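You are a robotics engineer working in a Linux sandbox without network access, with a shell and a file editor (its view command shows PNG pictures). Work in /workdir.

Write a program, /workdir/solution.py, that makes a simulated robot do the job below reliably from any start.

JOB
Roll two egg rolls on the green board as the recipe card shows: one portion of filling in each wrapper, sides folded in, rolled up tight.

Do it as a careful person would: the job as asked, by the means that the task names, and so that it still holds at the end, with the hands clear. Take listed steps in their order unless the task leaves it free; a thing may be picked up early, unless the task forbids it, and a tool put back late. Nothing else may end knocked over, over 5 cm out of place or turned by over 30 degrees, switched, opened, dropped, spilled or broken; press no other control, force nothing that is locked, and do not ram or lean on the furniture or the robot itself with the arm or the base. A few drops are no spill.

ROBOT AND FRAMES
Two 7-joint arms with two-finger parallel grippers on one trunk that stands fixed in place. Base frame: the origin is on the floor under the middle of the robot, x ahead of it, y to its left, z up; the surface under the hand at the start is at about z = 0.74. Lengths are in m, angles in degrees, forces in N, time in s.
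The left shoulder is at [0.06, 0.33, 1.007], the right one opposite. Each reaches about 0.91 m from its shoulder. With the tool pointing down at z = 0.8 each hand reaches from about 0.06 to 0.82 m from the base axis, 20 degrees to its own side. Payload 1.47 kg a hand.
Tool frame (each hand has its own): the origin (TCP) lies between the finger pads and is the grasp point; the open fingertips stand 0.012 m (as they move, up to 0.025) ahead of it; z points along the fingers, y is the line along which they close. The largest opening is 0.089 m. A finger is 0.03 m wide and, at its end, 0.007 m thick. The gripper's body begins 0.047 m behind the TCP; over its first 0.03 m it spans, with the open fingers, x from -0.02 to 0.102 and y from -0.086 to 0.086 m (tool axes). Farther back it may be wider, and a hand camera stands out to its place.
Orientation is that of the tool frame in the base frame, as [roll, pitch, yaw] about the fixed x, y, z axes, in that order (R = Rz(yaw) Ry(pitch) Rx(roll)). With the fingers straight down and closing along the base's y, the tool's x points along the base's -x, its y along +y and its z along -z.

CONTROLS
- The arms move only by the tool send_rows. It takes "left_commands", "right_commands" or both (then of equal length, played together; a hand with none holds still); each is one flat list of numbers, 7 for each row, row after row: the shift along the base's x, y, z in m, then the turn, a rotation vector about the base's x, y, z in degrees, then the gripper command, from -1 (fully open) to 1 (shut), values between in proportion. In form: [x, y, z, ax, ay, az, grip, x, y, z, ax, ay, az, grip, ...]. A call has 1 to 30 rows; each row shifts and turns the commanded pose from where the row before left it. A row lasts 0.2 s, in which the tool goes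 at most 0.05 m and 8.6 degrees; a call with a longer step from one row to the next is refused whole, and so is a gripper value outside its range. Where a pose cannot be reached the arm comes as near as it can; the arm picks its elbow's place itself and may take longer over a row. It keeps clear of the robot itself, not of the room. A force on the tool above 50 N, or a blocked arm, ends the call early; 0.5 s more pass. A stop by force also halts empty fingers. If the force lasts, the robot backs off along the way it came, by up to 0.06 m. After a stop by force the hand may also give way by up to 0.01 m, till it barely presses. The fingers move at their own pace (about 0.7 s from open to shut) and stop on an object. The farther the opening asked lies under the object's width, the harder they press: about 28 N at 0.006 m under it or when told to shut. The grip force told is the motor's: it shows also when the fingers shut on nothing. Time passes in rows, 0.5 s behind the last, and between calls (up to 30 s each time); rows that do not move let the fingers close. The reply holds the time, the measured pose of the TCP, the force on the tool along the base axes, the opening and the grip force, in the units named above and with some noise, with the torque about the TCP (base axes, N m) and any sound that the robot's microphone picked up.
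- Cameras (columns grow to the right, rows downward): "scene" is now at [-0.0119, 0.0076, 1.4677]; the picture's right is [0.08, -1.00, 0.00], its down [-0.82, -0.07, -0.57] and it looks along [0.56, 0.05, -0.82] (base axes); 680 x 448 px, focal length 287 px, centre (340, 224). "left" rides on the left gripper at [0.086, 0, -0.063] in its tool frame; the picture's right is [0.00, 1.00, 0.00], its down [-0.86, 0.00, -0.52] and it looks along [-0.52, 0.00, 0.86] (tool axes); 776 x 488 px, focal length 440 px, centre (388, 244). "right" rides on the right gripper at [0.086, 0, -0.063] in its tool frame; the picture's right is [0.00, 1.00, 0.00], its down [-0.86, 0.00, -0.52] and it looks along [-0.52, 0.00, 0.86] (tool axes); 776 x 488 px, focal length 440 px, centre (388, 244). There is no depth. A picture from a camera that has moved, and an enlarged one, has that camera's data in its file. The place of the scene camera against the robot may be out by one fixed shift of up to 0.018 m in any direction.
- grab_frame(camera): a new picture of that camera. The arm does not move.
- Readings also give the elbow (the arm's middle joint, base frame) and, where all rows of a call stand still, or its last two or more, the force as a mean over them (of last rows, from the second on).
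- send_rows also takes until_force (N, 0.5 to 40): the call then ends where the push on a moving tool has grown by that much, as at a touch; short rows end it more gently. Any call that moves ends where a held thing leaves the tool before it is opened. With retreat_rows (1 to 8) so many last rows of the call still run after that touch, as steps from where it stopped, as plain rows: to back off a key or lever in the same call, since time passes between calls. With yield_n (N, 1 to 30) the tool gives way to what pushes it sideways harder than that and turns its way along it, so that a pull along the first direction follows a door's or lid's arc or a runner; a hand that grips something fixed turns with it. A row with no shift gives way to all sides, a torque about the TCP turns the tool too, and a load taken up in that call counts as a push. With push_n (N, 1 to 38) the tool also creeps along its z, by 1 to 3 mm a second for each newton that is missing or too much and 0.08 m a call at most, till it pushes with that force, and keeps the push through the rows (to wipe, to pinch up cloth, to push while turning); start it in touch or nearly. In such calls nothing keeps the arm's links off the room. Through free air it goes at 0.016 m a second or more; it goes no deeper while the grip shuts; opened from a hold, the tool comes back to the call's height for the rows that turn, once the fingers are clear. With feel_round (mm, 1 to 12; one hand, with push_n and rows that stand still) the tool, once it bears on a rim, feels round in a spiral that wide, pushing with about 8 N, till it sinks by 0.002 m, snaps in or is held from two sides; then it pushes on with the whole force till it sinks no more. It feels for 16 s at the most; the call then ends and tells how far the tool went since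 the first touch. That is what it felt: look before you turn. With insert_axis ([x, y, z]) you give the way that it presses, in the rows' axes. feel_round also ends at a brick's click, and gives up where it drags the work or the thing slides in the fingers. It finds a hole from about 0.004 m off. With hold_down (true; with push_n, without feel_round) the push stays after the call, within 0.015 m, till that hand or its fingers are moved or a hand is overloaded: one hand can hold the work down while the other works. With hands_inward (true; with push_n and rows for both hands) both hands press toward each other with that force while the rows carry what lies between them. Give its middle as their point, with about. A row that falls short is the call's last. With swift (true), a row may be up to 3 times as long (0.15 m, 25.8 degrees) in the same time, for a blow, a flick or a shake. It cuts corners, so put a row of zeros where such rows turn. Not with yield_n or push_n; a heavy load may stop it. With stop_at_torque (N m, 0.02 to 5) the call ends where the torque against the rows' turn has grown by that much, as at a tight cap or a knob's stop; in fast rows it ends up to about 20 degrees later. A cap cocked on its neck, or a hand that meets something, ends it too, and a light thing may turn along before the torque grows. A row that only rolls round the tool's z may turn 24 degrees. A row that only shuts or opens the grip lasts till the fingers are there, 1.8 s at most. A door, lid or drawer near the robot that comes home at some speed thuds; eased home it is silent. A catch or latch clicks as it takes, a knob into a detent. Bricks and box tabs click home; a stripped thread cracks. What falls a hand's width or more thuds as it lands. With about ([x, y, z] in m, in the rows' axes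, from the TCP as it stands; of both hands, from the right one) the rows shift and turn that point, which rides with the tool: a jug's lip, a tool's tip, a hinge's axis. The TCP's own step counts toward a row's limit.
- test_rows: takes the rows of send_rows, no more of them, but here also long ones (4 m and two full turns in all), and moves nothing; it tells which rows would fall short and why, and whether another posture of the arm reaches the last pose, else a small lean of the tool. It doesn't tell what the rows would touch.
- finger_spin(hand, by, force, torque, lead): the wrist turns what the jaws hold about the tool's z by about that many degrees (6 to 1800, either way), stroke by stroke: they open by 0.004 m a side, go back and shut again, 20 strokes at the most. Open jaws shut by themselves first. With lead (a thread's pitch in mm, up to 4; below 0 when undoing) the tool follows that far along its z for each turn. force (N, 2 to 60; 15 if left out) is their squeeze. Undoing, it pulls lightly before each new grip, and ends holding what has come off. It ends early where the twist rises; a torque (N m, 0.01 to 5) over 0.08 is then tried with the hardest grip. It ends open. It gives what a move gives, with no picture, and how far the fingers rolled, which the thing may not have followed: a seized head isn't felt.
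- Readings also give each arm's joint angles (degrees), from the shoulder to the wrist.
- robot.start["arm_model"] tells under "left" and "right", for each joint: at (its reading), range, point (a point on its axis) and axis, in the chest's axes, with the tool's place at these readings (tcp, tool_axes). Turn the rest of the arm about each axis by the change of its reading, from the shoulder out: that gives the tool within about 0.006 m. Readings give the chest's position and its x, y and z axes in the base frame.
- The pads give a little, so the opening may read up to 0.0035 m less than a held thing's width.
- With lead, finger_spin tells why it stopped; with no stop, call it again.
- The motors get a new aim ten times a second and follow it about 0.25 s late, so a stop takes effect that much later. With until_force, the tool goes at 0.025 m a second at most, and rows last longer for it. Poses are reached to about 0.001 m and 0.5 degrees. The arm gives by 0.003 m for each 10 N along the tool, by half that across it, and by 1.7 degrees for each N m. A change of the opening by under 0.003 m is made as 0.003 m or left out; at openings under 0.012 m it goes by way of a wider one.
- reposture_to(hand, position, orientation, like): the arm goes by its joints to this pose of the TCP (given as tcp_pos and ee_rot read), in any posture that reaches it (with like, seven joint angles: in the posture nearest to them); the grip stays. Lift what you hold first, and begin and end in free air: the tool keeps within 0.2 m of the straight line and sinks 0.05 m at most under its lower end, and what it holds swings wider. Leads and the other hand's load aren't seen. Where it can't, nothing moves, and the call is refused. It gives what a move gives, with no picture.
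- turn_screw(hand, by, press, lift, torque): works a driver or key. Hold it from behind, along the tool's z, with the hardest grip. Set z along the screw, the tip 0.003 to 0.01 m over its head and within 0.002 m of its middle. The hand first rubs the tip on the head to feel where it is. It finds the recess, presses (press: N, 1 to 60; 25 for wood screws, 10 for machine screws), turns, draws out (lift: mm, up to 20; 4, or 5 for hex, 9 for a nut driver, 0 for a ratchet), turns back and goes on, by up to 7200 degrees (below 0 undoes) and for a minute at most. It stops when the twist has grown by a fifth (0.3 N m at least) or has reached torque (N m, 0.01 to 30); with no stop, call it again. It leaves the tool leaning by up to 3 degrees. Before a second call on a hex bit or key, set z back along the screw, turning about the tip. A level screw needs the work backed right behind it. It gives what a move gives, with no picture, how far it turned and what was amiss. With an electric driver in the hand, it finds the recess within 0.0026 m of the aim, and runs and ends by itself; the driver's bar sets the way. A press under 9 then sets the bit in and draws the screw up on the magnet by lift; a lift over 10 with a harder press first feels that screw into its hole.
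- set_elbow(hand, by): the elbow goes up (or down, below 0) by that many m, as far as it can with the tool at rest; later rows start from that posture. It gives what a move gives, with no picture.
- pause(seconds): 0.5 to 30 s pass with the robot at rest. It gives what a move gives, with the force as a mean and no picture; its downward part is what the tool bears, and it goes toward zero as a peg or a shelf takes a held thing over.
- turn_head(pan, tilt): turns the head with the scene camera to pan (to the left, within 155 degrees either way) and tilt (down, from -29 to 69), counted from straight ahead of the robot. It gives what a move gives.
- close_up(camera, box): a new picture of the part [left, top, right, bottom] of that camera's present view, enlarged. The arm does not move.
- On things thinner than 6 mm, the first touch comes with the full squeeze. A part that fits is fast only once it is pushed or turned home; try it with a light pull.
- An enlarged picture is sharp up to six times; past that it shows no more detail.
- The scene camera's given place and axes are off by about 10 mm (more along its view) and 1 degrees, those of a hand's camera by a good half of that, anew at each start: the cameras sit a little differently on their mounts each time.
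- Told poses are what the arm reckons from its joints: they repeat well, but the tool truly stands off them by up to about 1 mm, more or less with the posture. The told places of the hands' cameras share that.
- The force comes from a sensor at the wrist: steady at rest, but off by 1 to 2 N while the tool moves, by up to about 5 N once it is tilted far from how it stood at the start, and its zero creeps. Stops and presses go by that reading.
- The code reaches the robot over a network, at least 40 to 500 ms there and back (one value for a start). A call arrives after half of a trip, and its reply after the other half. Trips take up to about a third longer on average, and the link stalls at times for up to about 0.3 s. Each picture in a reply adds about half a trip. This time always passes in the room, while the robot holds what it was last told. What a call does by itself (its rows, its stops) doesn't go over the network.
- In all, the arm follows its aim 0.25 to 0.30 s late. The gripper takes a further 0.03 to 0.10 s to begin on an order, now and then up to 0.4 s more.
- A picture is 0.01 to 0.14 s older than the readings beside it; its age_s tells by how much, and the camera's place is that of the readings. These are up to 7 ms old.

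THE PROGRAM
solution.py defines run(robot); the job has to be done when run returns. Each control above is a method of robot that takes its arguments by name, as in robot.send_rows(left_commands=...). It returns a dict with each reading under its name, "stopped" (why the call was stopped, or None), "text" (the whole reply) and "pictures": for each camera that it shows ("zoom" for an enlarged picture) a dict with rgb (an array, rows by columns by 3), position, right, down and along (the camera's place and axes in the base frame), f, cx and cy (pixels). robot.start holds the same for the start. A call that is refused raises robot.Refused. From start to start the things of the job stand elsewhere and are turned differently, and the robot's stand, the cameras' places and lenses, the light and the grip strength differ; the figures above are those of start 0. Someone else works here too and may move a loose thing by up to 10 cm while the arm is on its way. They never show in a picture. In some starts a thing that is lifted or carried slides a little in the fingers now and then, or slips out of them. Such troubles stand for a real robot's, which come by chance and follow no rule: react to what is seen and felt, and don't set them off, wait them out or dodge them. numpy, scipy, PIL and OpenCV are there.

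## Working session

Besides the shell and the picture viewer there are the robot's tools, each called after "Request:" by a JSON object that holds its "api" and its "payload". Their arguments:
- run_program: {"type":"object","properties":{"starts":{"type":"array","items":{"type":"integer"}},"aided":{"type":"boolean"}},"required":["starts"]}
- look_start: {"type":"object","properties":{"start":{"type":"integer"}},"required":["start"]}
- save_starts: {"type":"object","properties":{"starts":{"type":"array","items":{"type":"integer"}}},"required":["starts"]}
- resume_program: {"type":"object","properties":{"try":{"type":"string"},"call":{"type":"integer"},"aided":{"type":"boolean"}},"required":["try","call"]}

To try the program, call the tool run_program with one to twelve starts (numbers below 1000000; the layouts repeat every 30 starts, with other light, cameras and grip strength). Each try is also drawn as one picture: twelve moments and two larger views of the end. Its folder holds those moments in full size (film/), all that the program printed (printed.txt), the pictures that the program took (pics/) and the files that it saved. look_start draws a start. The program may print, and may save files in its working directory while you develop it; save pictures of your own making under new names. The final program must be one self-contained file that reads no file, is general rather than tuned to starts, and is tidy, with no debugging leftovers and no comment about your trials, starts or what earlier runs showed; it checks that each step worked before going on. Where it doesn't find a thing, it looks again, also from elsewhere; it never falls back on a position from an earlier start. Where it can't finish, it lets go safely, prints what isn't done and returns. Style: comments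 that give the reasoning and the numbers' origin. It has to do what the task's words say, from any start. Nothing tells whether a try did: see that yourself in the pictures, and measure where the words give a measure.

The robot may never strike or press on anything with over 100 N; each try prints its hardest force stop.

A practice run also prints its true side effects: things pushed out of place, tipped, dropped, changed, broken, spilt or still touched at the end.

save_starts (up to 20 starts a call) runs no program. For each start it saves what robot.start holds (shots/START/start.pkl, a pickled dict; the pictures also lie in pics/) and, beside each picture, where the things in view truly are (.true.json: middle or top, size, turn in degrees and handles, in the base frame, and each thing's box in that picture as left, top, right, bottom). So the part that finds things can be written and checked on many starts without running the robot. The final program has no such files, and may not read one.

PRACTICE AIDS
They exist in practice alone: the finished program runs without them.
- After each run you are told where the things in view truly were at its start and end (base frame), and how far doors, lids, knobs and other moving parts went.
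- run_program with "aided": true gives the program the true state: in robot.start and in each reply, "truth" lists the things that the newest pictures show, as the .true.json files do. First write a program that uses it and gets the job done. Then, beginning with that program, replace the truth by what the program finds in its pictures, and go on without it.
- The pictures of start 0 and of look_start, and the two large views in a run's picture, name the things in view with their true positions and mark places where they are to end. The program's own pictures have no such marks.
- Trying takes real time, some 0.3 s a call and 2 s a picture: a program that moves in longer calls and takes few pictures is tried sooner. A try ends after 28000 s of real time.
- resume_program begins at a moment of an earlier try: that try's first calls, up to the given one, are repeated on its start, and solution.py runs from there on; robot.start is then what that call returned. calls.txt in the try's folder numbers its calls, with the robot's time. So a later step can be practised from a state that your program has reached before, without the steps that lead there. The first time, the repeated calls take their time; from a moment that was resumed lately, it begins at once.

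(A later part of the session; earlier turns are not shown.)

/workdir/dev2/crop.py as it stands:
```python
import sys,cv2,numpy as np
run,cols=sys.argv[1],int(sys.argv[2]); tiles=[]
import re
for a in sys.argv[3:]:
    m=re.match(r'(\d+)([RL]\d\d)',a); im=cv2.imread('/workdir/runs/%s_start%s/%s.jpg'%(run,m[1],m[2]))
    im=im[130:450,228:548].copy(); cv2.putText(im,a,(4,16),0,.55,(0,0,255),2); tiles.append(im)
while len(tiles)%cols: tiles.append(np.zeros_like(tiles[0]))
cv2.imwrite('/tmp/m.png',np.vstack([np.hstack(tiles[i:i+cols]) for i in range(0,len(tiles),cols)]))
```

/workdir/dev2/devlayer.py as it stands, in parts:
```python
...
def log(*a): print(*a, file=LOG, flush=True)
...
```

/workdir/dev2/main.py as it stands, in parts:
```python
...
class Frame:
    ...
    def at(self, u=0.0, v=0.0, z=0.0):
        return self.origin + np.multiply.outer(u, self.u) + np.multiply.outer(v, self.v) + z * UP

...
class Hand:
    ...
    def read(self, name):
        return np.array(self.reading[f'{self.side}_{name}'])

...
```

```bash
cd /workdir; ls runs/099_start277; tail -70 runs/099_start277/log.txt | cut -c1-220
```

```text
L01.jpg
L02.jpg
L03.jpg
L04.jpg
L05.jpg
L06.jpg
L07.jpg
R01.jpg
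R02.jpg
R03.jpg
R04.jpg
R05.jpg
R06.jpg
R07.jpg
R08.jpg
R09.jpg
R10.jpg
calls.txt
film
film.png
log.txt
pics
printed.txt
solution.py
packet #263 L03 at [-0.137, 0.062] yaw 12.8 L 0.210 W 0.105 tail -0.000 pink [0.015, 0.039] n962 | core [0.026, -0.0] skew 0 tilt 1 | far [0.209, -0.001] top 0.039 open 0.51 ears [[-0.028, 0.028, 0.029], [-0.023, -0.031,
   .264 t=541.7 r n=7 - p=[0.3587, 0.181, 0.8365] F=[0.2, 0.2, 0.3] w=0.0889 g=0.1  
   .265 t=543.0 r n=3 - p=[0.3588, 0.181, 0.8367] F=[0.2, 0.1, 0.3] w=0.0889 g=0.0  
free #265 right q [78.0, 36.0, 2.0, 118.0, -108.0, 74.0, 155.0] E [0.1, -0.12, 1.21]
   .266 t=545.0 r n=6 - p=[0.3515, 0.1801, 0.8051] F=[-0.6, 0.0, 0.1] w=0.0657 g=0.0  
   .267 t=547.2 r n=8 U p=[0.3519, 0.1807, 0.7961] F=[-0.3, -0.1, 1.8] w=0.0657 g=0.3 stopped in row 8 (right hand): the force on the tool changed 
   .268 t=548.3 r n=2 P p=[0.3521, 0.1806, 0.7952] F=[-2.3, -2.3, 11.4] w=0.0661 g=0.8  
stroke #268 tcp -0.019 z 0.0258 F -3.0 -1.8 11.1 contact -0.002 (0.017) side -0.009
   .269 t=551.0 r n=10 P p=[0.3924, 0.1908, 0.7969] F=[0.6, -1.2, 10.6] w=0.0623 g=0.8  
stroke #269 tcp 0.023 z 0.0267 F 0.1 -1.4 10.3 contact 0.027 (0.004) side -0.001
   .270 t=553.8 r n=10 P p=[0.431, 0.2002, 0.7953] F=[-0.2, 0.5, 10.8] w=0.0623 g=1.1  
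stroke #270 tcp 0.063 z 0.0243 F -0.3 0.5 10.5 contact 0.041 (-0.021) side 0.000
   .271 t=557.0 r n=10 P p=[0.4665, 0.2104, 0.7887] F=[-4.0, -1.4, 14.9] w=0.0654 g=0.0  
stroke #271 tcp 0.099 z 0.0171 F -4.4 -0.5 14.6 contact 0.049 (-0.050) side -0.006
   .272 t=558.3 r n=3 P p=[0.4786, 0.2135, 0.79] F=[-2.5, -0.5, 13.5] w=0.0654 g=0.1  
stroke #272 tcp 0.112 z 0.0182 F -2.8 0.0 13.2 contact 0.061 (-0.051) side 0.005
   .273 t=560.8 r n=9 - p=[0.4789, 0.2097, 0.7966] F=[-0.2, 0.1, 0.2] w=0.0654 g=0.0  
   .274 t=562.8 r n=6 - p=[0.4795, 0.2137, 0.8066] F=[0.1, 0.1, -0.3] w=0.0654 g=0.1  
   .275 t=565.3 r n=9 - p=[0.3826, 0.1885, 0.8876] F=[0.1, 0.7, 0.6] w=0.0885 g=0.0  
packet #276 L04 at [-0.08, 0.08] yaw 12.8 L 0.157 W 0.118 tail -0.006 | core [0.026, -0.004] skew 1 tilt 162 | far [0.156, -0.007] top 0.037 open 0.39 ears [[0.031, 0.048, 0.01], [0.026, -0.033, 0.005]]
seam #276 seam=0.157
   .277 t=567.6 r n=6 - p=[0.4202, 0.1994, 0.8368] F=[-0.2, 0.4, -0.1] w=0.0885 g=0.0  
   .278 t=568.9 r n=3 - p=[0.4204, 0.1993, 0.837] F=[-0.2, 0.3, -0.1] w=0.0885 g=0.1  
free #278 right q [71.0, 38.0, 1.0, 111.0, -112.0, 64.0, 150.0] E [0.13, -0.12, 1.21]
   .279 t=570.4 r n=4 - p=[0.4131, 0.1981, 0.8191] F=[0.0, 0.3, 0.4] w=0.0657 g=0.0  
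   .280 t=573.3 r n=14 U p=[0.4131, 0.1982, 0.8022] F=[0.3, 0.2, 1.9] w=0.0657 g=0.2 stopped in row 11 (right hand): the force on the tool change 
   .281 t=574.4 r n=2 P p=[0.414, 0.1986, 0.801] F=[0.6, -0.8, 9.3] w=0.0657 g=0.4  
stroke #281 tcp -0.015 z 0.0304 F 0.5 -1.3 9.4 contact -0.010 (0.005) side -0.011
   .282 t=576.7 r n=8 P p=[0.4524, 0.2086, 0.7999] F=[-0.5, -0.8, 12.8] w=0.0661 g=1.0  
stroke #282 tcp 0.025 z 0.0292 F -0.5 -1.0 12.9 contact 0.017 (-0.008) side -0.011
   .283 t=579.1 r n=8 P p=[0.4912, 0.2181, 0.7969] F=[0.6, -0.2, 11.4] w=0.0657 g=1.1  
stroke #283 tcp 0.065 z 0.0259 F 0.7 -0.7 11.5 contact 0.041 (-0.024) side -0.012
   .284 t=581.4 r n=8 P p=[0.5267, 0.2268, 0.7918] F=[-3.1, -2.7, 14.0] w=0.0657 g=0.1  
stroke #284 tcp 0.102 z 0.0204 F -3.5 -2.3 14.1 contact 0.051 (-0.051) side -0.004
   .285 t=582.9 r n=4 P p=[0.5472, 0.232, 0.7946] F=[-0.7, 0.0, 13.7] w=0.0657 g=0.0  
stroke #285 tcp 0.123 z 0.0232 F -0.6 -0.2 13.8 contact 0.064 (-0.059) side -0.002
   .286 t=585.4 r n=9 - p=[0.5461, 0.2289, 0.7991] F=[0.0, 0.2, 0.0] w=0.0657 g=0.1  
   .287 t=587.3 r n=6 - p=[0.5475, 0.2314, 0.8113] F=[0.2, -0.1, 0.1] w=0.0657 g=0.1  
   .288 t=589.8 r n=9 - p=[0.4424, 0.2064, 0.8881] F=[0.1, 0.8, -0.3] w=0.0889 g=0.1  
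packet #289 L05 at [-0.019, 0.093] yaw 12.8 L 0.096 W 0.122 tail -0.003 | core [0.024, -0.001] skew 4 tilt 17 | far [0.095, -0.006] top 0.037 open 0.24 ears [[-0.02, 0.046, 0.013], [-0.014, -0.033, 0.025]]
seam #289 seam=0.096
   .290 t=592.1 r n=6 - p=[0.4753, 0.2092, 0.8359] F=[-0.3, -0.1, -0.3] w=0.0889 g=0.1  
   .291 t=593.4 r n=3 - p=[0.4753, 0.2093, 0.8361] F=[-0.3, 0.1, -0.1] w=0.0889 g=0.3  
free #291 right q [66.0, 43.0, -0.0, 103.0, -116.0, 62.0, 150.0] E [0.16, -0.11, 1.19]
   .292 t=594.9 r n=4 - p=[0.4666, 0.2085, 0.8179] F=[-0.2, 0.2, -0.2] w=0.0642 g=0.0  
   .293 t=597.5 r n=14 U p=[0.4675, 0.2089, 0.8052] F=[-0.1, 0.3, 2.2] w=0.0642 g=0.1 stopped in row 10 (right hand): the force on the tool change 
   .294 t=598.6 r n=2 P p=[0.4681, 0.2091, 0.8039] F=[-0.7, -1.0, 7.7] w=0.065 g=0.3  
stroke #294 tcp -0.018 z 0.0338 F -0.6 -1.0 7.8 contact -0.007 (0.011) side -0.008
   .295 t=600.2 r n=4 P p=[0.5066, 0.2202, 0.8049] F=[-2.5, -0.2, 13.8] w=0.0654 g=1.5  
stroke #295 tcp 0.022 z 0.0347 F -2.2 0.2 13.9 contact 0.017 (-0.005) side -0.017
   .296 t=601.8 r n=4 P p=[0.5444, 0.2296, 0.8016] F=[-0.6, 1.5, 10.9] w=0.065 g=0.2  
stroke #296 tcp 0.061 z 0.0309 F 0.0 1.4 11.0 contact 0.035 (-0.026) side -0.001
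   .297 t=603.3 r n=4 P p=[0.5806, 0.2381, 0.7948] F=[-3.1, -0.1, 10.0] w=0.065 g=0.3  
stroke #297 tcp 0.098 z 0.0237 F -2.8 0.4 10.1 contact 0.051 (-0.047) side 0.003
   .298 t=604.5 r n=2 P p=[0.5998, 0.2434, 0.7969] F=[-3.7, -0.1, 14.5] w=0.0642 g=0.0  
stroke #298 tcp 0.118 z 0.0255 F -3.4 0.6 14.6 contact 0.064 (-0.054) side 0.003
   .299 t=607.0 r n=9 - p=[0.6009, 0.2394, 0.7999] F=[-0.5, 0.3, 0.4] w=0.0642 g=0.0  
   .300 t=609.1 r n=7 - p=[0.5999, 0.2441, 0.8138] F=[0.2, 0.3, 0.0] w=0.0642 g=0.0  
   .301 t=611.6 r n=9 - p=[0.5032, 0.2168, 0.8876] F=[0.1, 0.4, -0.2] w=0.0885 g=0.1  
packet #302 L06 at [0.042, 0.107] yaw 12.8 L 0.052 W 0.125 tail -0.001 | core [0.024, 0.0] skew 1 tilt 161 | far [0.037, -0.006] top 0.041 open 0.13 ears [[0.017, 0.047, 0.025], [0.013, -0.035, 0.01]]
seam #302 seam=0.033
   .303 t=614.5 r n=9 - p=[0.351, -0.0004, 0.9507] F=[-0.1, 0.3, 0.1] w=0.0885 g=0.0  
   .304 t=617.2 r n=10 - p=[0.3488, -0.0002, 0.949] F=[0.9, 0.0, 0.2] w=0.0885 g=0.0  
   .305 t=621.2 r n=16 - p=[0.2704, -0.5292, 1.0207] F=[0.8, 0.5, 0.2] w=0.0885 g=0.1  
   .306 t=625.1 l n=16 - p=[0.35, -0.0007, 0.95] F=[-0.6, -0.6, 0.7] w=0.0866 g=0.0  
   .308 t=630.1 l n=8 - p=[0.5402, -0.0678, 0.897] F=[-0.4, -0.5, 0.7] w=0.0866 g=0.0  
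packet #309 L07 at [0.053, -0.179] yaw 1.7 L 0.071 W 0.125 tail 0.006 | core [0.022, -0.0] skew -1 tilt 36 | far [0.071, 0.009] top 0.043 open 0.18 ears [[-0.016, 0.033, 0.026], [-0.011, -0.057, 0.031]]
   .310 t=632.8 l n=8 - p=[0.3494, 0.0002, 0.9493] F=[-0.3, -0.6, 0.7] w=0.0866 g=0.0  
   .311 t=635.7 l n=10 - p=[0.3512, 0.0, 0.9506] F=[-0.5, -0.6, 0.7] w=0.0866 g=0.0  
   .312 t=639.6 l n=16 - p=[0.269, 0.5313, 1.02] F=[-0.4, -0.6, 0.8] w=0.0866 g=0.0  
```

```bash
cd /workdir; grep -v '^   \.' runs/099_start277/log.txt | grep -E 'packet|seam|abort|tuck|bare|lane' | cut -c1-230; cd dev2; python3 crop.py 099 4 277R05 277R06 277R07 277R08 277R09 277R10 277L07
```

```text
packet #89 R01 at [-0.101, -0.126] yaw -0.6 L 0.207 W 0.104 tail -0.000 pink [0.012, 0.035] n862 | core [0.021, -0.001] skew -2 tilt 0 | far [0.204, -0.002] top 0.053 open 0.52 ears [[-0.015, 0.022, 0.053], [-0.018, -0.018, 0.05]]
lane #100 left near [-0.135, -0.16] turn 0 strain 0.000
packet #111 R02 at [-0.131, -0.157] yaw -1.3 L 0.211 W 0.104 tail 0.000 pink [0.014, 0.037] n1077 | core [0.025, -0.001] skew -2 tilt 0 | far [0.21, -0.001] top 0.054 open 0.51 ears [[-0.01, 0.022, 0.054], [-0.014, -0.022, 0.054]]
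bare #111 right=0.02 left=0.02
tuck #116 height=0.002600308595046341 force=[0.2 0.6 4.3]
packet #119 R03 at [-0.131, -0.158] yaw -1.3 L 0.210 W 0.106 tail 0.001 pink [0.016, 0.04] n954 | core [0.028, -0.0] skew 0 tilt 3 | far [0.209, 0.0] top 0.035 open 0.52 ears [[-0.027, 0.027, 0.033], [-0.026, -0.029, 0.034]]
packet #132 R04 at [-0.072, -0.162] yaw -1.3 L 0.153 W 0.118 tail 0.006 | core [0.022, 0.002] skew 4 tilt 170 | far [0.153, 0.006] top 0.036 open 0.37 ears [[0.026, 0.033, 0.008], [0.028, -0.05, 0.015]]
seam #132 seam=0.153
packet #145 R05 at [-0.01, -0.161] yaw -0.2 L 0.093 W 0.120 tail 0.004 | core [0.023, 0.001] skew -1 tilt 9 | far [0.092, 0.005] top 0.036 open 0.23 ears [[-0.016, 0.03, 0.022], [-0.017, -0.054, 0.023]]
seam #145 seam=0.093
abort #153 done=12 sliding=True
packet #157 R06 at [0.044, -0.173] yaw 13.8 L 0.087 W 0.120 tail 0.005 | core [0.024, 0.001] skew -2 tilt 21 | far [0.088, 0.006] top 0.037 open 0.22 ears [[-0.017, 0.032, 0.023], [-0.015, -0.056, 0.026]]
seam #157 seam=0.087
lane #157 left near [-0.007, -0.16] turn 0 strain 0.000
packet #170 R07 at [-0.004, -0.16] yaw -0.6 L 0.088 W 0.121 tail 0.005 | core [0.023, 0.001] skew -0 tilt 21 | far [0.087, 0.006] top 0.037 open 0.22 ears [[-0.017, 0.032, 0.022], [-0.013, -0.056, 0.026]]
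abort #178 done=24 sliding=True
packet #182 R08 at [0.04, -0.168] yaw 1.0 L 0.080 W 0.123 tail 0.005 | core [0.023, 0.0] skew -1 tilt 30 | far [0.081, 0.008] top 0.042 open 0.2 ears [[-0.018, 0.033, 0.021], [-0.012, -0.056, 0.03]]
seam #182 seam=0.08
lane #182 left near [-0.0, -0.17] turn 0 strain 0.000
packet #195 R09 at [0.003, -0.17] yaw -0.6 L 0.080 W 0.123 tail 0.005 | core [0.022, 0.0] skew -0 tilt 30 | far [0.08, 0.007] top 0.042 open 0.21 ears [[-0.018, 0.033, 0.021], [-0.011, -0.056, 0.03]]
packet #208 R10 at [0.052, -0.181] yaw 1.7 L 0.071 W 0.124 tail 0.007 | core [0.021, 0.0] skew -1 tilt 36 | far [0.07, 0.01] top 0.043 open 0.18 ears [[-0.016, 0.033, 0.026], [-0.011, -0.057, 0.031]]
seam #208 seam=0.031
packet #232 L01 at [-0.1, 0.128] yaw -1.2 L 0.206 W 0.106 tail -0.001 pink [0.01, 0.034] n1033 | core [0.019, -0.001] skew -1 tilt 0 | far [0.204, -0.001] top 0.053 open 0.51 ears [[-0.015, 0.022, 0.053], [-0.016, -0.021, 0.052]]
lane #243 right near [-0.142, 0.054] turn 15 strain 0.000
packet #254 L02 at [-0.138, 0.062] yaw 12.8 L 0.212 W 0.104 tail -0.001 pink [0.014, 0.037] n1068 | core [0.025, -0.001] skew -2 tilt 0 | far [0.211, -0.002] top 0.056 open 0.52 ears [[-0.011, 0.024, 0.056], [-0.011, -0.019, 0.053
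bare #254 right=0.016 left=0.024
tuck #259 height=0.0043257814281948415 force=[-1.7 -1.7  7.4]
packet #263 L03 at [-0.137, 0.062] yaw 12.8 L 0.210 W 0.105 tail -0.000 pink [0.015, 0.039] n962 | core [0.026, -0.0] skew 0 tilt 1 | far [0.209, -0.001] top 0.039 open 0.51 ears [[-0.028, 0.028, 0.029], [-0.023, -0.031, 0.039]]
packet #276 L04 at [-0.08, 0.08] yaw 12.8 L 0.157 W 0.118 tail -0.006 | core [0.026, -0.004] skew 1 tilt 162 | far [0.156, -0.007] top 0.037 open 0.39 ears [[0.031, 0.048, 0.01], [0.026, -0.033, 0.005]]
seam #276 seam=0.157
packet #289 L05 at [-0.019, 0.093] yaw 12.8 L 0.096 W 0.122 tail -0.003 | core [0.024, -0.001] skew 4 tilt 17 | far [0.095, -0.006] top 0.037 open 0.24 ears [[-0.02, 0.046, 0.013], [-0.014, -0.033, 0.025]]
seam #289 seam=0.096
packet #302 L06 at [0.042, 0.107] yaw 12.8 L 0.052 W 0.125 tail -0.001 | core [0.024, 0.0] skew 1 tilt 161 | far [0.037, -0.006] top 0.041 open 0.13 ears [[0.017, 0.047, 0.025], [0.013, -0.035, 0.01]]
seam #302 seam=0.033
packet #309 L07 at [0.053, -0.179] yaw 1.7 L 0.071 W 0.125 tail 0.006 | core [0.022, -0.0] skew -1 tilt 36 | far [0.071, 0.009] top 0.043 open 0.18 ears [[-0.016, 0.033, 0.026], [-0.011, -0.057, 0.031]]
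```

View /tmp/m.png

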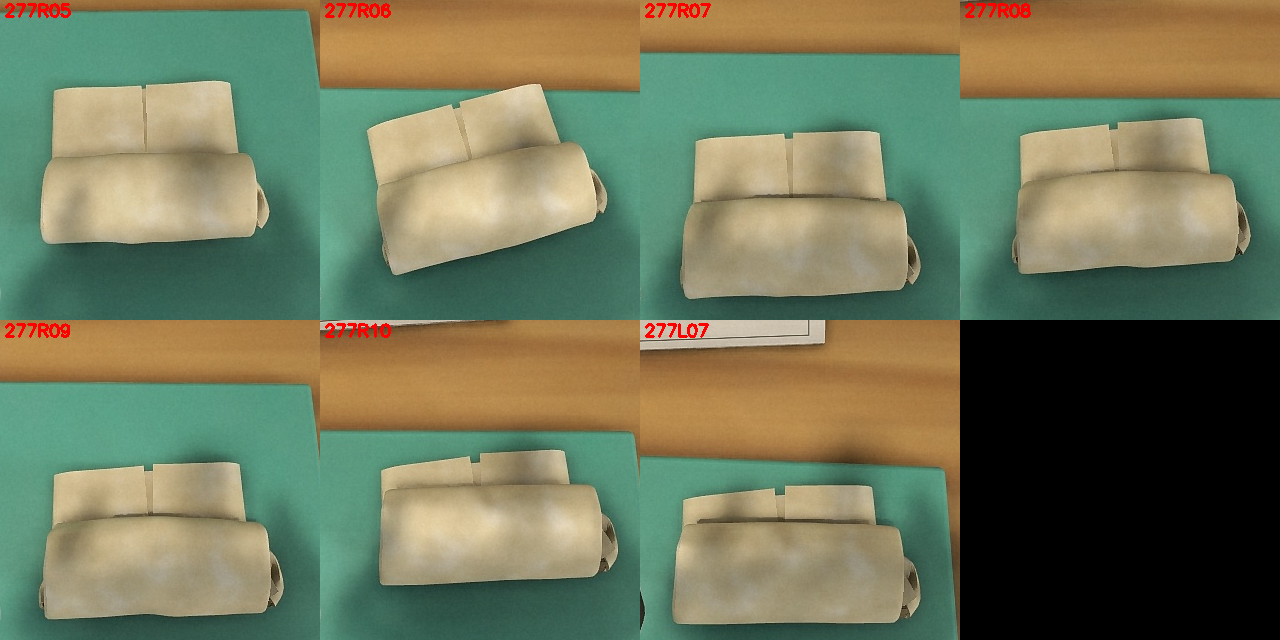

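```bash
cd /workdir; awk '/packet #145/,/seam #208/' runs/099_start277/log.txt | grep -E 'stroke|abort|packet|free' | cut -c1-150; for d in runs/09[0-9]_start* runs/08[0-9]_start*; do grep -H -E 'abort' $d/log.txt 2>/dev/null; done | head -60
```

```text
packet #145 R05 at [-0.01, -0.161] yaw -0.2 L 0.093 W 0.120 tail 0.004 | core [0.023, 0.001] skew -1 tilt 9 | far [0.092, 0.005] top 0.036 open 0.23 e
free #147 left q [62.0, 30.0, -1.0, 127.0, -113.0, 69.0, 159.0] E [0.15, 0.16, 1.24]
stroke #150 tcp -0.016 z 0.0313 F 1.1 0.8 9.4 contact -0.002 (0.014) side -0.002
stroke #151 tcp 0.020 z 0.0289 F -4.7 1.8 12.9 contact 0.018 (-0.001) side 0.019
stroke #152 tcp 0.058 z 0.0284 F -4.1 -0.4 12.1 contact 0.039 (-0.020) side -0.003
stroke #153 tcp 0.097 z 0.0249 F -5.2 0.6 12.8 contact 0.072 (-0.026) side -0.022
abort #153 done=12 sliding=True
stroke #153 tcp 0.097 z 0.0249 F -5.2 0.6 12.8 contact 0.072 (-0.026) side -0.022
packet #157 R06 at [0.044, -0.173] yaw 13.8 L 0.087 W 0.120 tail 0.005 | core [0.024, 0.001] skew -2 tilt 21 | far [0.088, 0.006] top 0.037 open 0.22 
packet #170 R07 at [-0.004, -0.16] yaw -0.6 L 0.088 W 0.121 tail 0.005 | core [0.023, 0.001] skew -0 tilt 21 | far [0.087, 0.006] top 0.037 open 0.22 
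free #172 left q [67.0, 30.0, -7.0, 127.0, -113.0, 67.0, 160.0] E [0.14, 0.16, 1.23]
stroke #175 tcp -0.016 z 0.0309 F -0.4 2.1 12.7 contact 0.001 (0.017) side 0.006
stroke #176 tcp 0.020 z 0.0289 F -6.2 2.8 19.1 contact 0.018 (-0.002) side 0.022
stroke #177 tcp 0.060 z 0.0239 F -5.1 2.6 16.6 contact 0.035 (-0.025) side 0.026
stroke #178 tcp 0.097 z 0.0213 F -7.0 0.3 17.6 contact 0.059 (-0.038) side 0.014
abort #178 done=24 sliding=True
stroke #178 tcp 0.097 z 0.0213 F -7.0 0.3 17.6 contact 0.059 (-0.038) side 0.014
packet #182 R08 at [0.04, -0.168] yaw 1.0 L 0.080 W 0.123 tail 0.005 | core [0.023, 0.0] skew -1 tilt 30 | far [0.081, 0.008] top 0.042 open 0.2 ears 
packet #195 R09 at [0.003, -0.17] yaw -0.6 L 0.080 W 0.123 tail 0.005 | core [0.022, 0.0] skew -0 tilt 30 | far [0.08, 0.007] top 0.042 open 0.21 ears
free #197 left q [68.0, 31.0, -8.0, 125.0, -112.0, 65.0, 159.0] E [0.14, 0.15, 1.23]
stroke #200 tcp -0.017 z 0.0296 F -2.4 2.4 14.9 contact -0.002 (0.015) side 0.012
stroke #201 tcp 0.018 z 0.0288 F -6.9 1.8 20.0 contact 0.016 (-0.002) side 0.017
stroke #202 tcp 0.057 z 0.0258 F -6.5 1.6 19.0 contact 0.041 (-0.016) side 0.011
stroke #203 tcp 0.094 z 0.0214 F -7.0 -0.1 18.5 contact 0.059 (-0.035) side 0.011
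stroke #204 tcp 0.098 z 0.0208 F -7.9 -0.5 20.4 contact 0.062 (-0.036) side 0.012
packet #208 R10 at [0.052, -0.181] yaw 1.7 L 0.071 W 0.124 tail 0.007 | core [0.021, 0.0] skew -1 tilt 36 | far [0.07, 0.01] top 0.043 open 0.18 ears 
runs/098_start221/log.txt:abort #18 done=30 sliding=True
runs/099_start246/log.txt:abort #158 done=12 sliding=False
runs/099_start249/log.txt:abort #255 done=4 sliding=True
runs/099_start249/log.txt:abort #267 done=24 sliding=True
runs/099_start250/log.txt:abort #152 done=4 sliding=True
runs/099_start250/log.txt:abort #163 done=16 sliding=True
runs/099_start250/log.txt:abort #174 done=16 sliding=True
runs/099_start250/log.txt:abort #197 done=8 sliding=True
runs/099_start253/log.txt:abort #247 done=12 sliding=True
runs/099_start277/log.txt:abort #153 done=12 sliding=True
runs/099_start277/log.txt:abort #178 done=24 sliding=True
runs/085_start180/log.txt:abort #212 done=10 sliding=True
runs/085_start182/log.txt:abort #125 done=8 sliding=True
runs/085_start182/log.txt:abort #146 done=4 sliding=True
runs/085_start182/log.txt:abort #156 done=4 sliding=True
runs/085_start182/log.txt:abort #168 done=12 sliding=True
runs/085_start182/log.txt:abort #189 done=4 sliding=True
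runs/085_start182/log.txt:abort #200 done=8 sliding=True
runs/085_start182/log.txt:abort #243 done=4 sliding=True
runs/085_start184/log.txt:abort #112 done=10 sliding=True
runs/085_start189/log.txt:abort #146 done=12 sliding=True
runs/085_start191/log.txt:abort #116 done=20 sliding=True
runs/085_start191/log.txt:abort #126 done=10 sliding=True
runs/085_start191/log.txt:abort #226 done=4 sliding=True
runs/085_start191/log.txt:abort #292 done=10 sliding=True
runs/085_start192/log.txt:abort #212 done=10 sliding=True
runs/088_start210/log.txt:abort #144 done=12 sliding=True
runs/088_start213/log.txt:abort #120 done=30 sliding=True
runs/088_start214/log.txt:abort #126 done=30 sliding=True
runs/088_start214/log.txt:abort #216 done=30 sliding=True
runs/088_start216/log.txt:abort #226 done=24 sliding=True
runs/088_start219/log.txt:abort #148 done=8 sliding=True
runs/089_start182/log.txt:abort #144 done=4 sliding=True
runs/089_start193/log.txt:abort #201 done=30 sliding=True
runs/089_start194/log.txt:abort #122 done=30 sliding=True
runs/089_start212/log.txt:abort #236 done=4 sliding=True
runs/089_start223/log.txt:abort #137 done=4 sliding=True
runs/089_start223/log.txt:abort #171 done=4 sliding=True
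runs/089_start223/log.txt:abort #181 done=4 sliding=True
runs/089_start223/log.txt:abort #191 done=4 sliding=True
runs/089_start223/log.txt:abort #225 done=8 sliding=True
```

```bash
cd /workdir; python3 - <<'E'
import re,glob
rows=[]
for f in sorted(glob.glob('runs/0[789]*_start*/log.txt')):
    L=open(f).read().split('\n')
    last=None
    for l in L:
        m=re.match(r'packet #(\d+) (\w+) at.* L ([\d.]+) W ([\d.]+).*far \[([-\d.]+),.*top ([\d.]+) open ([\d.]+)',l)
        if m: last=m
        s=re.match(r'seam #\d+ seam=([\d.]+)',l)
        if s and last and float(last[3])<0.08:
            rows.append((float(last[3]),float(s[1]),float(last[5]),float(last[7]),f.split('/')[1],last[2]))
rows.sort()
print(len(rows))
for r in rows:
    if r[0]>0.056: print(r)
import numpy as np
print(np.histogram([r[0] for r in rows],bins=np.arange(0.04,0.082,0.002)))
E
```

```text
128
(0.057, 0.022, 0.028, 0.13, '089_start159', 'R06')
(0.057, 0.028, 0.033, 0.14, '099_start252', 'L07')
(0.057, 0.036, 0.036, 0.14, '085_start188', 'R05')
(0.058, 0.019, 0.019, 0.15, '085_start182', 'L25')
(0.061, 0.025, 0.027, 0.15, '085_start190', 'L06')
(0.064, 0.064, 0.047, 0.51, '085_start182', 'L21')
(0.065, 0.065, 0.047, 0.51, '085_start182', 'L12')
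(0.065, 0.065, 0.047, 0.51, '085_start182', 'L13')
(0.065, 0.065, 0.047, 0.51, '085_start182', 'L14')
(0.065, 0.065, 0.047, 0.51, '085_start182', 'L16')
(0.065, 0.065, 0.047, 0.51, '085_start182', 'L18')
(0.065, 0.065, 0.048, 0.51, '085_start182', 'L15')
(0.065, 0.065, 0.048, 0.51, '085_start182', 'L17')
(0.065, 0.065, 0.048, 0.51, '085_start182', 'L19')
(0.066, 0.066, 0.048, 0.51, '085_start182', 'L20')
(0.071, 0.025, 0.071, 0.19, '085_start182', 'R17')
(0.071, 0.031, 0.07, 0.18, '099_start277', 'R10')
(0.072, 0.072, 0.072, 0.18, '099_start250', 'R12')
(0.072, 0.072, 0.074, 0.18, '089_start223', 'R12')
(0.073, 0.073, 0.071, 0.19, '085_start182', 'R16')
(0.073, 0.073, 0.073, 0.18, '089_start223', 'R14')
(0.074, 0.074, 0.072, 0.19, '085_start182', 'R14')
(0.075, 0.075, 0.073, 0.19, '099_start250', 'R11')
(0.075, 0.075, 0.074, 0.2, '085_start182', 'R12')
(0.076, 0.076, 0.08, 0.21, '085_start182', 'R09')
(0.077, 0.077, 0.077, 0.2, '085_start191', 'R12')
(0.078, 0.078, 0.077, 0.19, '099_start250', 'R09')
(0.079, 0.079, 0.079, 0.2, '089_start159', 'L06')
(0.079, 0.079, 0.081, 0.2, '099_start253', 'L07')
(array([ 0,  0,  0,  4,  7, 31, 41, 16,  4,  0,  1,  1,  9,  0,  0,  4,  3,
        3,  2,  2]), array([0.04 , 0.042, 0.044, 0.046, 0.048, 0.05 , 0.052, 0.054, 0.056,
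       0.058, 0.06 , 0.062, 0.064, 0.066, 0.068, 0.07 , 0.072, 0.074,
       0.076, 0.078, 0.08 ]))
```

```bash
cd /workdir; cat > dev2/third.py <<'E'
import re,glob,sys
import numpy as np
rows=[]
for f in sorted(sum([glob.glob(f'/workdir/runs/{r}_start*/log.txt') for r in sys.argv[1:]],[])):
    L=open(f).read().split('\n')
    last=None; st=[]; n={}
    for l in L:
        m=re.match(r'packet #(\d+) (\w+) at \[([-\d.]+), ([-\d.]+)\] yaw ([-\d.]+) L ([\d.]+) W ([\d.]+).*core \[([-\d.]+), ([-\d.]+)\] skew (\S+) tilt (\d+).*top ([\d.]+) open ([\d.]+)',l)
        if m:
            if st and last and 0.066<float(last[6])<0.135:
                k=n[last[2][0]]=n.get(last[2][0],0)+1
                print(f.split('/')[3][:3],f.split('/')[3][9:],last[2],'#'+last[1],'k',k,'L',last[6],'->',m[6],'W',last[7],'core',last[8],'tilt',last[11],'top',last[12],'moved %.3f'%(float(m[3])-float(last[3])),'z',' '.join('%.0f'%(1000*s[0]) for s in st),'mu',' '.join('%.2f'%(-s[1]/s[2]) for s in st),'N %.0f'%np.median([s[2] for s in st]), 'STALL' if float(last[6])-float(m[6])<0.025 and float(m[6])>0.06 else '')
            last=m; st=[]
        s=re.match(r'stroke #\d+ tcp (\S+) z (\S+) F (\S+) (\S+) (\S+)',l)
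        if s: st.append((float(s[2]),float(s[3]),float(s[5]) or 1))
E
python3 dev2/third.py 088 089 099 | cut -c1-190
```

```text
088 210 R05 #136 k 1 L 0.095 -> 0.049 W 0.124 core 0.022 tilt 15 top 0.038 moved 0.053 z 34 33 32 23 23 mu 0.01 0.07 -0.04 0.39 0.39 N 10 
088 210 L05 #238 k 1 L 0.107 -> 0.054 W 0.123 core 0.028 tilt 7 top 0.043 moved 0.061 z 31 33 29 23 25 mu 0.06 0.06 0.06 0.30 0.20 N 11 
088 211 R05 #142 k 1 L 0.092 -> 0.054 W 0.118 core 0.022 tilt 9 top 0.035 moved 0.063 z 31 33 32 22 22 mu 0.11 0.13 -0.07 0.29 0.22 N 12 
088 211 L05 #234 k 1 L 0.091 -> 0.053 W 0.120 core 0.022 tilt 2 top 0.036 moved 0.054 z 32 30 32 23 21 mu 0.00 0.26 0.01 0.01 0.15 N 13 
088 212 R05 #156 k 1 L 0.090 -> 0.052 W 0.121 core 0.022 tilt 2 top 0.035 moved 0.060 z 31 31 33 23 23 mu -0.01 0.33 0.01 0.13 0.12 N 8 
088 213 R05 #137 k 1 L 0.103 -> 0.054 W 0.120 core 0.025 tilt 8 top 0.041 moved 0.067 z 32 32 27 22 24 mu 0.20 0.10 0.02 0.30 0.30 N 13 
088 213 L05 #229 k 1 L 0.106 -> 0.052 W 0.119 core 0.024 tilt 5 top 0.041 moved 0.057 z 32 32 27 24 25 mu 0.22 0.12 -0.07 0.32 0.10 N 15 
088 214 R05 #143 k 1 L 0.094 -> 0.052 W 0.120 core 0.022 tilt 18 top 0.036 moved 0.061 z 34 33 32 24 24 mu -0.01 0.13 -0.05 0.36 0.23 N 12 
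088 214 L05 #233 k 1 L 0.107 -> 0.051 W 0.122 core 0.022 tilt 5 top 0.041 moved 0.057 z 33 33 29 26 25 mu -0.04 0.06 0.20 0.08 0.13 N 14 
088 215 R05 #141 k 1 L 0.103 -> 0.054 W 0.118 core 0.025 tilt 2 top 0.038 moved 0.064 z 31 32 28 23 23 mu 0.19 0.07 -0.13 0.24 0.36 N 12 
088 215 L05 #233 k 1 L 0.091 -> 0.052 W 0.123 core 0.027 tilt 28 top 0.037 moved 0.054 z 33 33 29 23 24 mu 0.09 -0.03 0.07 0.31 0.17 N 11 
088 216 R05 #138 k 1 L 0.100 -> 0.051 W 0.118 core 0.023 tilt 15 top 0.038 moved 0.060 z 33 34 29 24 26 mu 0.12 0.08 0.04 0.31 0.18 N 13 
088 216 L05 #230 k 1 L 0.109 -> 0.080 W 0.118 core 0.03 tilt 1 top 0.041 moved 0.056 z 30 33 28 21 21 mu 0.32 -0.00 -0.10 0.37 0.40 N 13 
088 216 L07 #257 k 2 L 0.080 -> 0.056 W 0.128 core 0.022 tilt 112 top 0.042 moved 0.059 z 35 30 30 24 23 mu -0.01 0.13 0.03 -0.03 -0.07 N 10 
088 218 R05 #127 k 1 L 0.096 -> 0.053 W 0.118 core 0.019 tilt 4 top 0.036 moved 0.062 z 31 31 30 23 22 mu 0.07 0.13 0.05 0.20 0.20 N 12 
088 218 L05 #220 k 1 L 0.091 -> 0.054 W 0.124 core 0.022 tilt 8 top 0.037 moved 0.062 z 32 32 31 22 23 mu 0.11 0.20 -0.09 0.29 0.16 N 11 
088 219 R05 #141 k 1 L 0.098 -> 0.088 W 0.116 core 0.023 tilt 33 top 0.038 moved 0.028 z 32 30 28 28 mu -0.06 0.25 0.44 0.44 N 12 STALL
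088 219 R07 #164 k 2 L 0.089 -> 0.054 W 0.119 core 0.023 tilt 21 top 0.038 moved 0.064 z 32 31 34 25 22 mu 0.07 0.34 0.06 0.14 0.04 N 10 
088 219 L05 #257 k 1 L 0.098 -> 0.052 W 0.121 core 0.026 tilt 8 top 0.041 moved 0.062 z 32 32 27 23 23 mu 0.15 0.12 0.08 0.22 0.22 N 11 
088 220 R06 #139 k 1 L 0.094 -> 0.052 W 0.122 core 0.022 tilt 9 top 0.037 moved 0.059 z 33 33 34 24 23 mu 0.20 0.20 -0.05 0.39 0.22 N 11 
088 220 L06 #246 k 1 L 0.100 -> 0.054 W 0.122 core 0.025 tilt 19 top 0.038 moved 0.055 z 33 33 29 24 26 mu 0.10 0.04 0.04 0.32 0.13 N 13 
088 221 R05 #126 k 1 L 0.095 -> 0.052 W 0.135 core 0.023 tilt 20 top 0.038 moved 0.062 z 33 32 30 22 24 mu 0.03 0.15 0.09 0.32 0.19 N 12 
088 221 L05 #219 k 1 L 0.104 -> 0.051 W 0.118 core 0.024 tilt 6 top 0.038 moved 0.059 z 33 33 32 24 26 mu -0.04 0.15 0.03 0.33 0.25 N 13 
088 222 R06 #143 k 1 L 0.096 -> 0.054 W 0.120 core 0.02 tilt 3 top 0.039 moved 0.063 z 33 32 32 23 24 mu 0.03 0.20 -0.04 0.24 0.24 N 11 
088 222 L05 #236 k 1 L 0.096 -> 0.052 W 0.121 core 0.021 tilt 5 top 0.037 moved 0.060 z 32 33 32 22 23 mu 0.07 0.16 0.01 0.33 0.22 N 13 
089 159 R05 #139 k 1 L 0.089 -> 0.057 W 0.124 core 0.022 tilt 9 top 0.036 moved 0.066 z 32 32 31 22 21 mu 0.12 0.15 -0.11 0.25 0.22 N 10 
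089 159 L05 #234 k 1 L 0.100 -> 0.079 W 0.120 core 0.026 tilt 29 top 0.042 moved 0.045 z 33 33 25 22 21 mu 0.16 -0.19 0.15 0.34 0.37 N 12 STALL
089 159 L07 #260 k 2 L 0.078 -> 0.054 W 0.122 core 0.023 tilt 108 top 0.042 moved 0.045 z 34 31 31 24 mu 0.00 0.21 0.07 -0.11 N 10 
089 182 R05 #138 k 1 L 0.090 -> 0.088 W 0.120 core 0.023 tilt 3 top 0.036 moved 0.003 z 31 31 31 mu 0.05 0.39 0.39 N 14 STALL
089 182 R06 #148 k 2 L 0.088 -> 0.081 W 0.120 core 0.023 tilt 12 top 0.036 moved 0.071 z 32 29 28 19 18 mu -0.28 0.30 0.33 0.37 0.39 N 12 STALL
089 182 R08 #172 k 3 L 0.080 -> 0.055 W 0.122 core 0.023 tilt 3 top 0.035 moved 0.060 z 31 32 33 21 mu -0.06 0.31 -0.11 -0.02 N 10 
089 182 L05 #263 k 1 L 0.099 -> 0.051 W 0.118 core 0.025 tilt 21 top 0.037 moved 0.056 z 33 33 27 22 25 mu 0.06 0.06 0.09 0.28 0.16 N 12 
089 185 R05 #138 k 1 L 0.087 -> 0.056 W 0.120 core 0.021 tilt 19 top 0.038 moved 0.066 z 33 33 31 22 22 mu 0.07 0.22 0.09 0.35 0.24 N 11 
089 185 L05 #229 k 1 L 0.094 -> 0.052 W 0.121 core 0.022 tilt 7 top 0.037 moved 0.050 z 34 32 34 25 25 mu -0.11 0.18 0.09 0.13 0.21 N 8 
089 193 R05 #128 k 1 L 0.100 -> 0.052 W 0.123 core 0.024 tilt 2 top 0.040 moved 0.062 z 31 31 28 22 23 mu 0.04 -0.01 0.18 0.24 0.26 N 11 
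089 193 L06 #230 k 1 L 0.102 -> 0.050 W 0.126 core 0.025 tilt 3 top 0.040 moved 0.064 z 32 32 29 22 23 mu 0.04 0.08 0.20 0.29 0.30 N 12 
089 194 R05 #139 k 1 L 0.092 -> 0.054 W 0.120 core 0.021 tilt 4 top 0.035 moved 0.065 z 31 32 32 22 21 mu 0.12 0.18 0.05 0.25 0.12 N 12 
089 194 L05 #232 k 1 L 0.092 -> 0.054 W 0.120 core 0.024 tilt 7 top 0.035 moved 0.058 z 33 34 33 22 23 mu 0.16 0.23 -0.11 0.26 0.17 N 12 
089 212 R05 #140 k 1 L 0.088 -> 0.054 W 0.122 core 0.023 tilt 4 top 0.035 moved 0.063 z 32 33 32 23 22 mu 0.18 0.25 0.03 0.13 0.07 N 12 
089 212 L05 #230 k 1 L 0.109 -> 0.157 W 0.120 core 0.019 tilt 64 top 0.043 moved -0.031 z 22 17 17 mu -0.37 0.51 0.51 N 11 STALL
089 212 L09 #272 k 2 L 0.094 -> 0.054 W 0.119 core 0.021 tilt 27 top 0.038 moved 0.057 z 33 31 33 26 24 mu -0.02 0.29 0.04 0.10 0.04 N 12 
089 223 R05 #131 k 1 L 0.090 -> 0.088 W 0.122 core 0.024 tilt 7 top 0.036 moved 0.003 z 32 31 31 mu -0.01 0.40 0.40 N 14 STALL
089 223 R06 #141 k 2 L 0.088 -> 0.082 W 0.122 core 0.024 tilt 13 top 0.037 moved 0.064 z 32 30 29 20 20 mu -0.24 0.30 0.32 0.37 0.38 N 12 STALL
089 223 R08 #165 k 3 L 0.082 -> 0.082 W 0.122 core 0.024 tilt 29 top 0.037 moved 0.002 z 32 29 29 mu 0.00 0.39 0.39 N 12 STALL
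089 223 R09 #175 k 4 L 0.082 -> 0.081 W 0.123 core 0.025 tilt 31 top 0.037 moved 0.004 z 32 29 29 mu -0.11 0.39 0.39 N 12 STALL
089 223 R10 #185 k 5 L 0.081 -> 0.080 W 0.123 core 0.026 tilt 32 top 0.037 moved 0.004 z 32 27 27 mu -0.18 0.39 0.39 N 11 STALL
089 223 R11 #195 k 6 L 0.080 -> 0.072 W 0.123 core 0.025 tilt 33 top 0.037 moved 0.065 z 32 26 21 18 mu -0.17 0.35 0.29 0.36 N 9 STALL
089 223 R13 #218 k 7 L 0.072 -> 0.073 W 0.123 core 0.022 tilt 37 top 0.038 moved 0.018 z 32 29 21 21 mu -0.32 0.32 0.43 0.43 N 7 STALL
089 223 R14 #228 k 8 L 0.073 -> 0.054 W 0.124 core 0.022 tilt 49 top 0.039 moved 0.052 z 34 30 28 25 mu -0.22 0.28 0.03 -0.03 N 10 
089 223 L06 #331 k 1 L 0.093 -> 0.053 W 0.121 core 0.026 tilt 3 top 0.036 moved 0.061 z 32 33 33 23 22 mu 0.13 0.14 0.01 0.10 0.20 N 13 
089 224 R05 #163 k 1 L 0.095 -> 0.053 W 0.122 core 0.025 tilt 32 top 0.039 moved 0.062 z 34 33 28 24 26 mu 0.02 -0.21 0.07 0.25 0.08 N 12 
089 224 L05 #255 k 1 L 0.094 -> 0.054 W 0.120 core 0.025 tilt 10 top 0.036 moved 0.061 z 33 32 31 23 23 mu 0.17 0.11 -0.01 0.25 0.24 N 11 
089 240 R05 #137 k 1 L 0.104 -> 0.050 W 0.120 core 0.023 tilt 2 top 0.039 moved 0.060 z 34 34 32 24 24 mu -0.01 0.08 0.15 0.30 0.28 N 13 
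089 240 L05 #241 k 1 L 0.092 -> 0.056 W 0.118 core 0.026 tilt 30 top 0.038 moved 0.059 z 33 33 28 23 25 mu 0.16 -0.09 0.05 0.33 0.15 N 11 
089 241 R06 #151 k 1 L 0.104 -> 0.054 W 0.118 core 0.025 tilt 6 top 0.040 moved 0.067 z 31 32 28 24 26 mu 0.28 0.09 0.12 0.34 0.20 N 14 
089 241 L05 #243 k 1 L 0.098 -> 0.052 W 0.132 core 0.023 tilt 3 top 0.037 moved 0.054 z 33 31 33 23 23 mu 0.03 0.22 0.14 0.27 0.23 N 14 
089 242 R05 #138 k 1 L 0.091 -> 0.053 W 0.121 core 0.021 tilt 17 top 0.036 moved 0.062 z 33 33 30 23 24 mu 0.03 0.12 0.01 0.28 0.12 N 12 
089 242 L05 #230 k 1 L 0.094 -> 0.054 W 0.120 core 0.023 tilt 11 top 0.036 moved 0.058 z 32 31 34 25 22 mu -0.14 0.29 0.12 -0.13 0.07 N 11 
089 243 R05 #137 k 1 L 0.093 -> 0.054 W 0.120 core 0.023 tilt 5 top 0.035 moved 0.061 z 32 32 31 22 23 mu 0.13 0.13 -0.13 0.28 0.17 N 10 
089 243 L05 #229 k 1 L 0.093 -> 0.054 W 0.117 core 0.021 tilt 1 top 0.036 moved 0.056 z 31 32 32 22 22 mu 0.03 0.27 -0.01 0.21 0.12 N 11 
099 244 R05 #152 k 1 L 0.092 -> 0.049 W 0.120 core 0.021 tilt 3 top 0.037 moved 0.057 z 32 32 30 25 22 mu -0.04 0.26 -0.06 0.05 0.18 N 10 
099 244 L05 #245 k 1 L 0.093 -> 0.052 W 0.123 core 0.023 tilt 1 top 0.037 moved 0.059 z 33 32 32 24 24 mu 0.09 0.25 0.02 0.30 0.13 N 13 
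099 245 R05 #148 k 1 L 0.097 -> 0.052 W 0.129 core 0.025 tilt 32 top 0.040 moved 0.066 z 33 32 25 24 26 mu 0.15 -0.19 0.18 0.29 0.15 N 10 
099 245 L05 #240 k 1 L 0.095 -> 0.052 W 0.118 core 0.022 tilt 11 top 0.036 moved 0.051 z 33 32 31 22 23 mu 0.11 0.12 -0.09 0.24 0.26 N 12 
099 246 R05 #149 k 1 L 0.090 -> 0.082 W 0.119 core 0.024 tilt 5 top 0.035 moved 0.025 z 32 31 30 20 20 mu 0.02 0.34 0.22 0.33 0.33 N 9 STALL
099 246 R07 #175 k 2 L 0.082 -> 0.050 W 0.121 core 0.023 tilt 22 top 0.037 moved 0.053 z 31 29 32 23 22 mu 0.08 0.37 0.10 0.01 -0.05 N 18 
099 246 L05 #270 k 1 L 0.093 -> 0.053 W 0.115 core 0.024 tilt 4 top 0.036 moved 0.058 z 31 30 32 22 21 mu 0.01 0.24 0.07 0.12 0.18 N 12 
099 248 R05 #132 k 1 L 0.093 -> 0.053 W 0.128 core 0.024 tilt 6 top 0.036 moved 0.062 z 32 32 32 21 22 mu 0.12 0.21 -0.12 0.27 0.30 N 9 
099 248 L05 #224 k 1 L 0.092 -> 0.054 W 0.119 core 0.024 tilt 5 top 0.036 moved 0.062 z 32 33 33 22 21 mu 0.17 0.18 -0.07 0.33 0.17 N 12 
099 249 R05 #155 k 1 L 0.094 -> 0.052 W 0.122 core 0.024 tilt 22 top 0.036 moved 0.056 z 33 33 31 23 24 mu 0.04 0.11 -0.03 0.35 0.19 N 12 
099 249 L05 #249 k 1 L 0.092 -> 0.086 W 0.120 core 0.023 tilt 1 top 0.036 moved 0.009 z 32 31 31 mu 0.04 0.40 0.40 N 13 STALL
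099 249 L06 #259 k 2 L 0.086 -> 0.084 W 0.118 core 0.023 tilt 2 top 0.036 moved 0.052 z 31 27 23 22 22 mu 0.05 0.27 0.36 0.40 0.40 N 19 STALL
099 249 L08 #284 k 3 L 0.082 -> 0.051 W 0.118 core 0.024 tilt 12 top 0.037 moved 0.050 z 32 30 29 23 22 mu -0.21 0.31 0.00 -0.05 -0.11 N 18 
099 250 R06 #146 k 1 L 0.090 -> 0.089 W 0.120 core 0.023 tilt 2 top 0.036 moved 0.003 z 32 31 31 mu 0.01 0.39 0.39 N 14 STALL
099 250 R07 #156 k 2 L 0.089 -> 0.083 W 0.120 core 0.022 tilt 12 top 0.036 moved 0.013 z 31 29 25 25 mu -0.21 0.33 0.39 0.39 N 20 STALL
099 250 R08 #167 k 3 L 0.083 -> 0.078 W 0.122 core 0.023 tilt 26 top 0.038 moved 0.037 z 32 27 26 26 mu -0.04 0.34 0.41 0.41 N 17 STALL
099 250 R10 #191 k 4 L 0.078 -> 0.075 W 0.120 core 0.023 tilt 28 top 0.037 moved 0.008 z 32 29 29 mu 0.01 0.41 0.41 N 20 STALL
099 250 R11 #201 k 5 L 0.075 -> 0.072 W 0.120 core 0.021 tilt 26 top 0.036 moved 0.041 z 32 28 22 21 mu -0.12 0.37 0.36 0.41 N 17 STALL
099 250 R13 #226 k 6 L 0.073 -> 0.055 W 0.122 core 0.021 tilt 57 top 0.042 moved 0.050 z 35 31 28 23 mu -0.14 0.22 0.05 0.04 N 16 
099 250 L06 #331 k 1 L 0.101 -> 0.056 W 0.120 core 0.027 tilt 7 top 0.039 moved 0.056 z 31 33 27 24 26 mu 0.34 0.13 0.05 0.26 0.16 N 13 
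099 251 R05 #128 k 1 L 0.102 -> 0.050 W 0.122 core 0.025 tilt 10 top 0.041 moved 0.061 z 33 33 28 23 24 mu 0.14 0.10 0.20 0.37 0.36 N 12 
099 251 L05 #233 k 1 L 0.098 -> 0.055 W 0.120 core 0.027 tilt 29 top 0.039 moved 0.065 z 33 32 25 24 25 mu 0.15 -0.18 0.19 0.23 0.18 N 11 
099 252 R06 #148 k 1 L 0.092 -> 0.054 W 0.121 core 0.021 tilt 12 top 0.037 moved 0.063 z 33 32 30 22 23 mu 0.04 0.11 -0.04 0.21 0.14 N 11 
099 252 L06 #254 k 1 L 0.096 -> 0.057 W 0.122 core 0.024 tilt 25 top 0.039 moved 0.068 z 33 33 27 24 25 mu 0.07 0.01 0.03 0.33 0.26 N 12 
099 253 R05 #132 k 1 L 0.100 -> 0.052 W 0.120 core 0.022 tilt 1 top 0.037 moved 0.061 z 32 32 29 22 22 mu -0.01 0.04 -0.03 0.20 0.33 N 12 
099 253 L06 #239 k 1 L 0.101 -> 0.079 W 0.119 core 0.027 tilt 22 top 0.042 moved 0.028 z 32 33 26 21 21 mu 0.11 -0.02 0.16 0.40 0.40 N 13 STALL
099 253 L08 #264 k 2 L 0.079 -> 0.055 W 0.120 core 0.023 tilt 101 top 0.043 moved 0.043 z 33 29 29 23 mu -0.07 0.18 0.16 0.01 N 18 
099 254 R05 #142 k 1 L 0.088 -> 0.054 W 0.120 core 0.021 tilt 21 top 0.037 moved 0.059 z 32 33 29 21 22 mu 0.04 0.13 -0.07 0.28 0.16 N 10 
099 254 L05 #236 k 1 L 0.094 -> 0.054 W 0.118 core 0.024 tilt 16 top 0.036 moved 0.056 z 34 34 31 22 24 mu 0.12 0.15 -0.08 0.37 0.23 N 10 
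099 270 R05 #152 k 1 L 0.094 -> 0.054 W 0.120 core 0.023 tilt 12 top 0.036 moved 0.061 z 33 32 30 22 22 mu 0.08 0.13 -0.10 0.31 0.22 N 12 
099 270 L05 #246 k 1 L 0.092 -> 0.056 W 0.122 core 0.023 tilt 8 top 0.035 moved 0.062 z 32 34 33 22 20 mu 0.17 0.19 -0.12 0.20 0.12 N 10 
099 277 R05 #145 k 1 L 0.093 -> 0.087 W 0.120 core 0.023 tilt 9 top 0.036 moved 0.054 z 31 29 28 25 25 mu -0.12 0.36 0.34 0.41 0.41 N 13 STALL
099 277 R07 #170 k 2 L 0.088 -> 0.080 W 0.121 core 0.023 tilt 21 top 0.037 moved 0.044 z 31 29 24 21 21 mu 0.03 0.32 0.31 0.40 0.40 N 18 STALL
099 277 R09 #195 k 3 L 0.080 -> 0.071 W 0.123 core 0.022 tilt 30 top 0.042 moved 0.049 z 30 29 26 21 21 mu 0.16 0.35 0.34 0.38 0.39 N 19 STALL
099 277 L05 #289 k 1 L 0.096 -> 0.052 W 0.122 core 0.024 tilt 17 top 0.037 moved 0.061 z 34 35 31 24 26 mu 0.08 0.16 -0.00 0.28 0.23 N 11 
```

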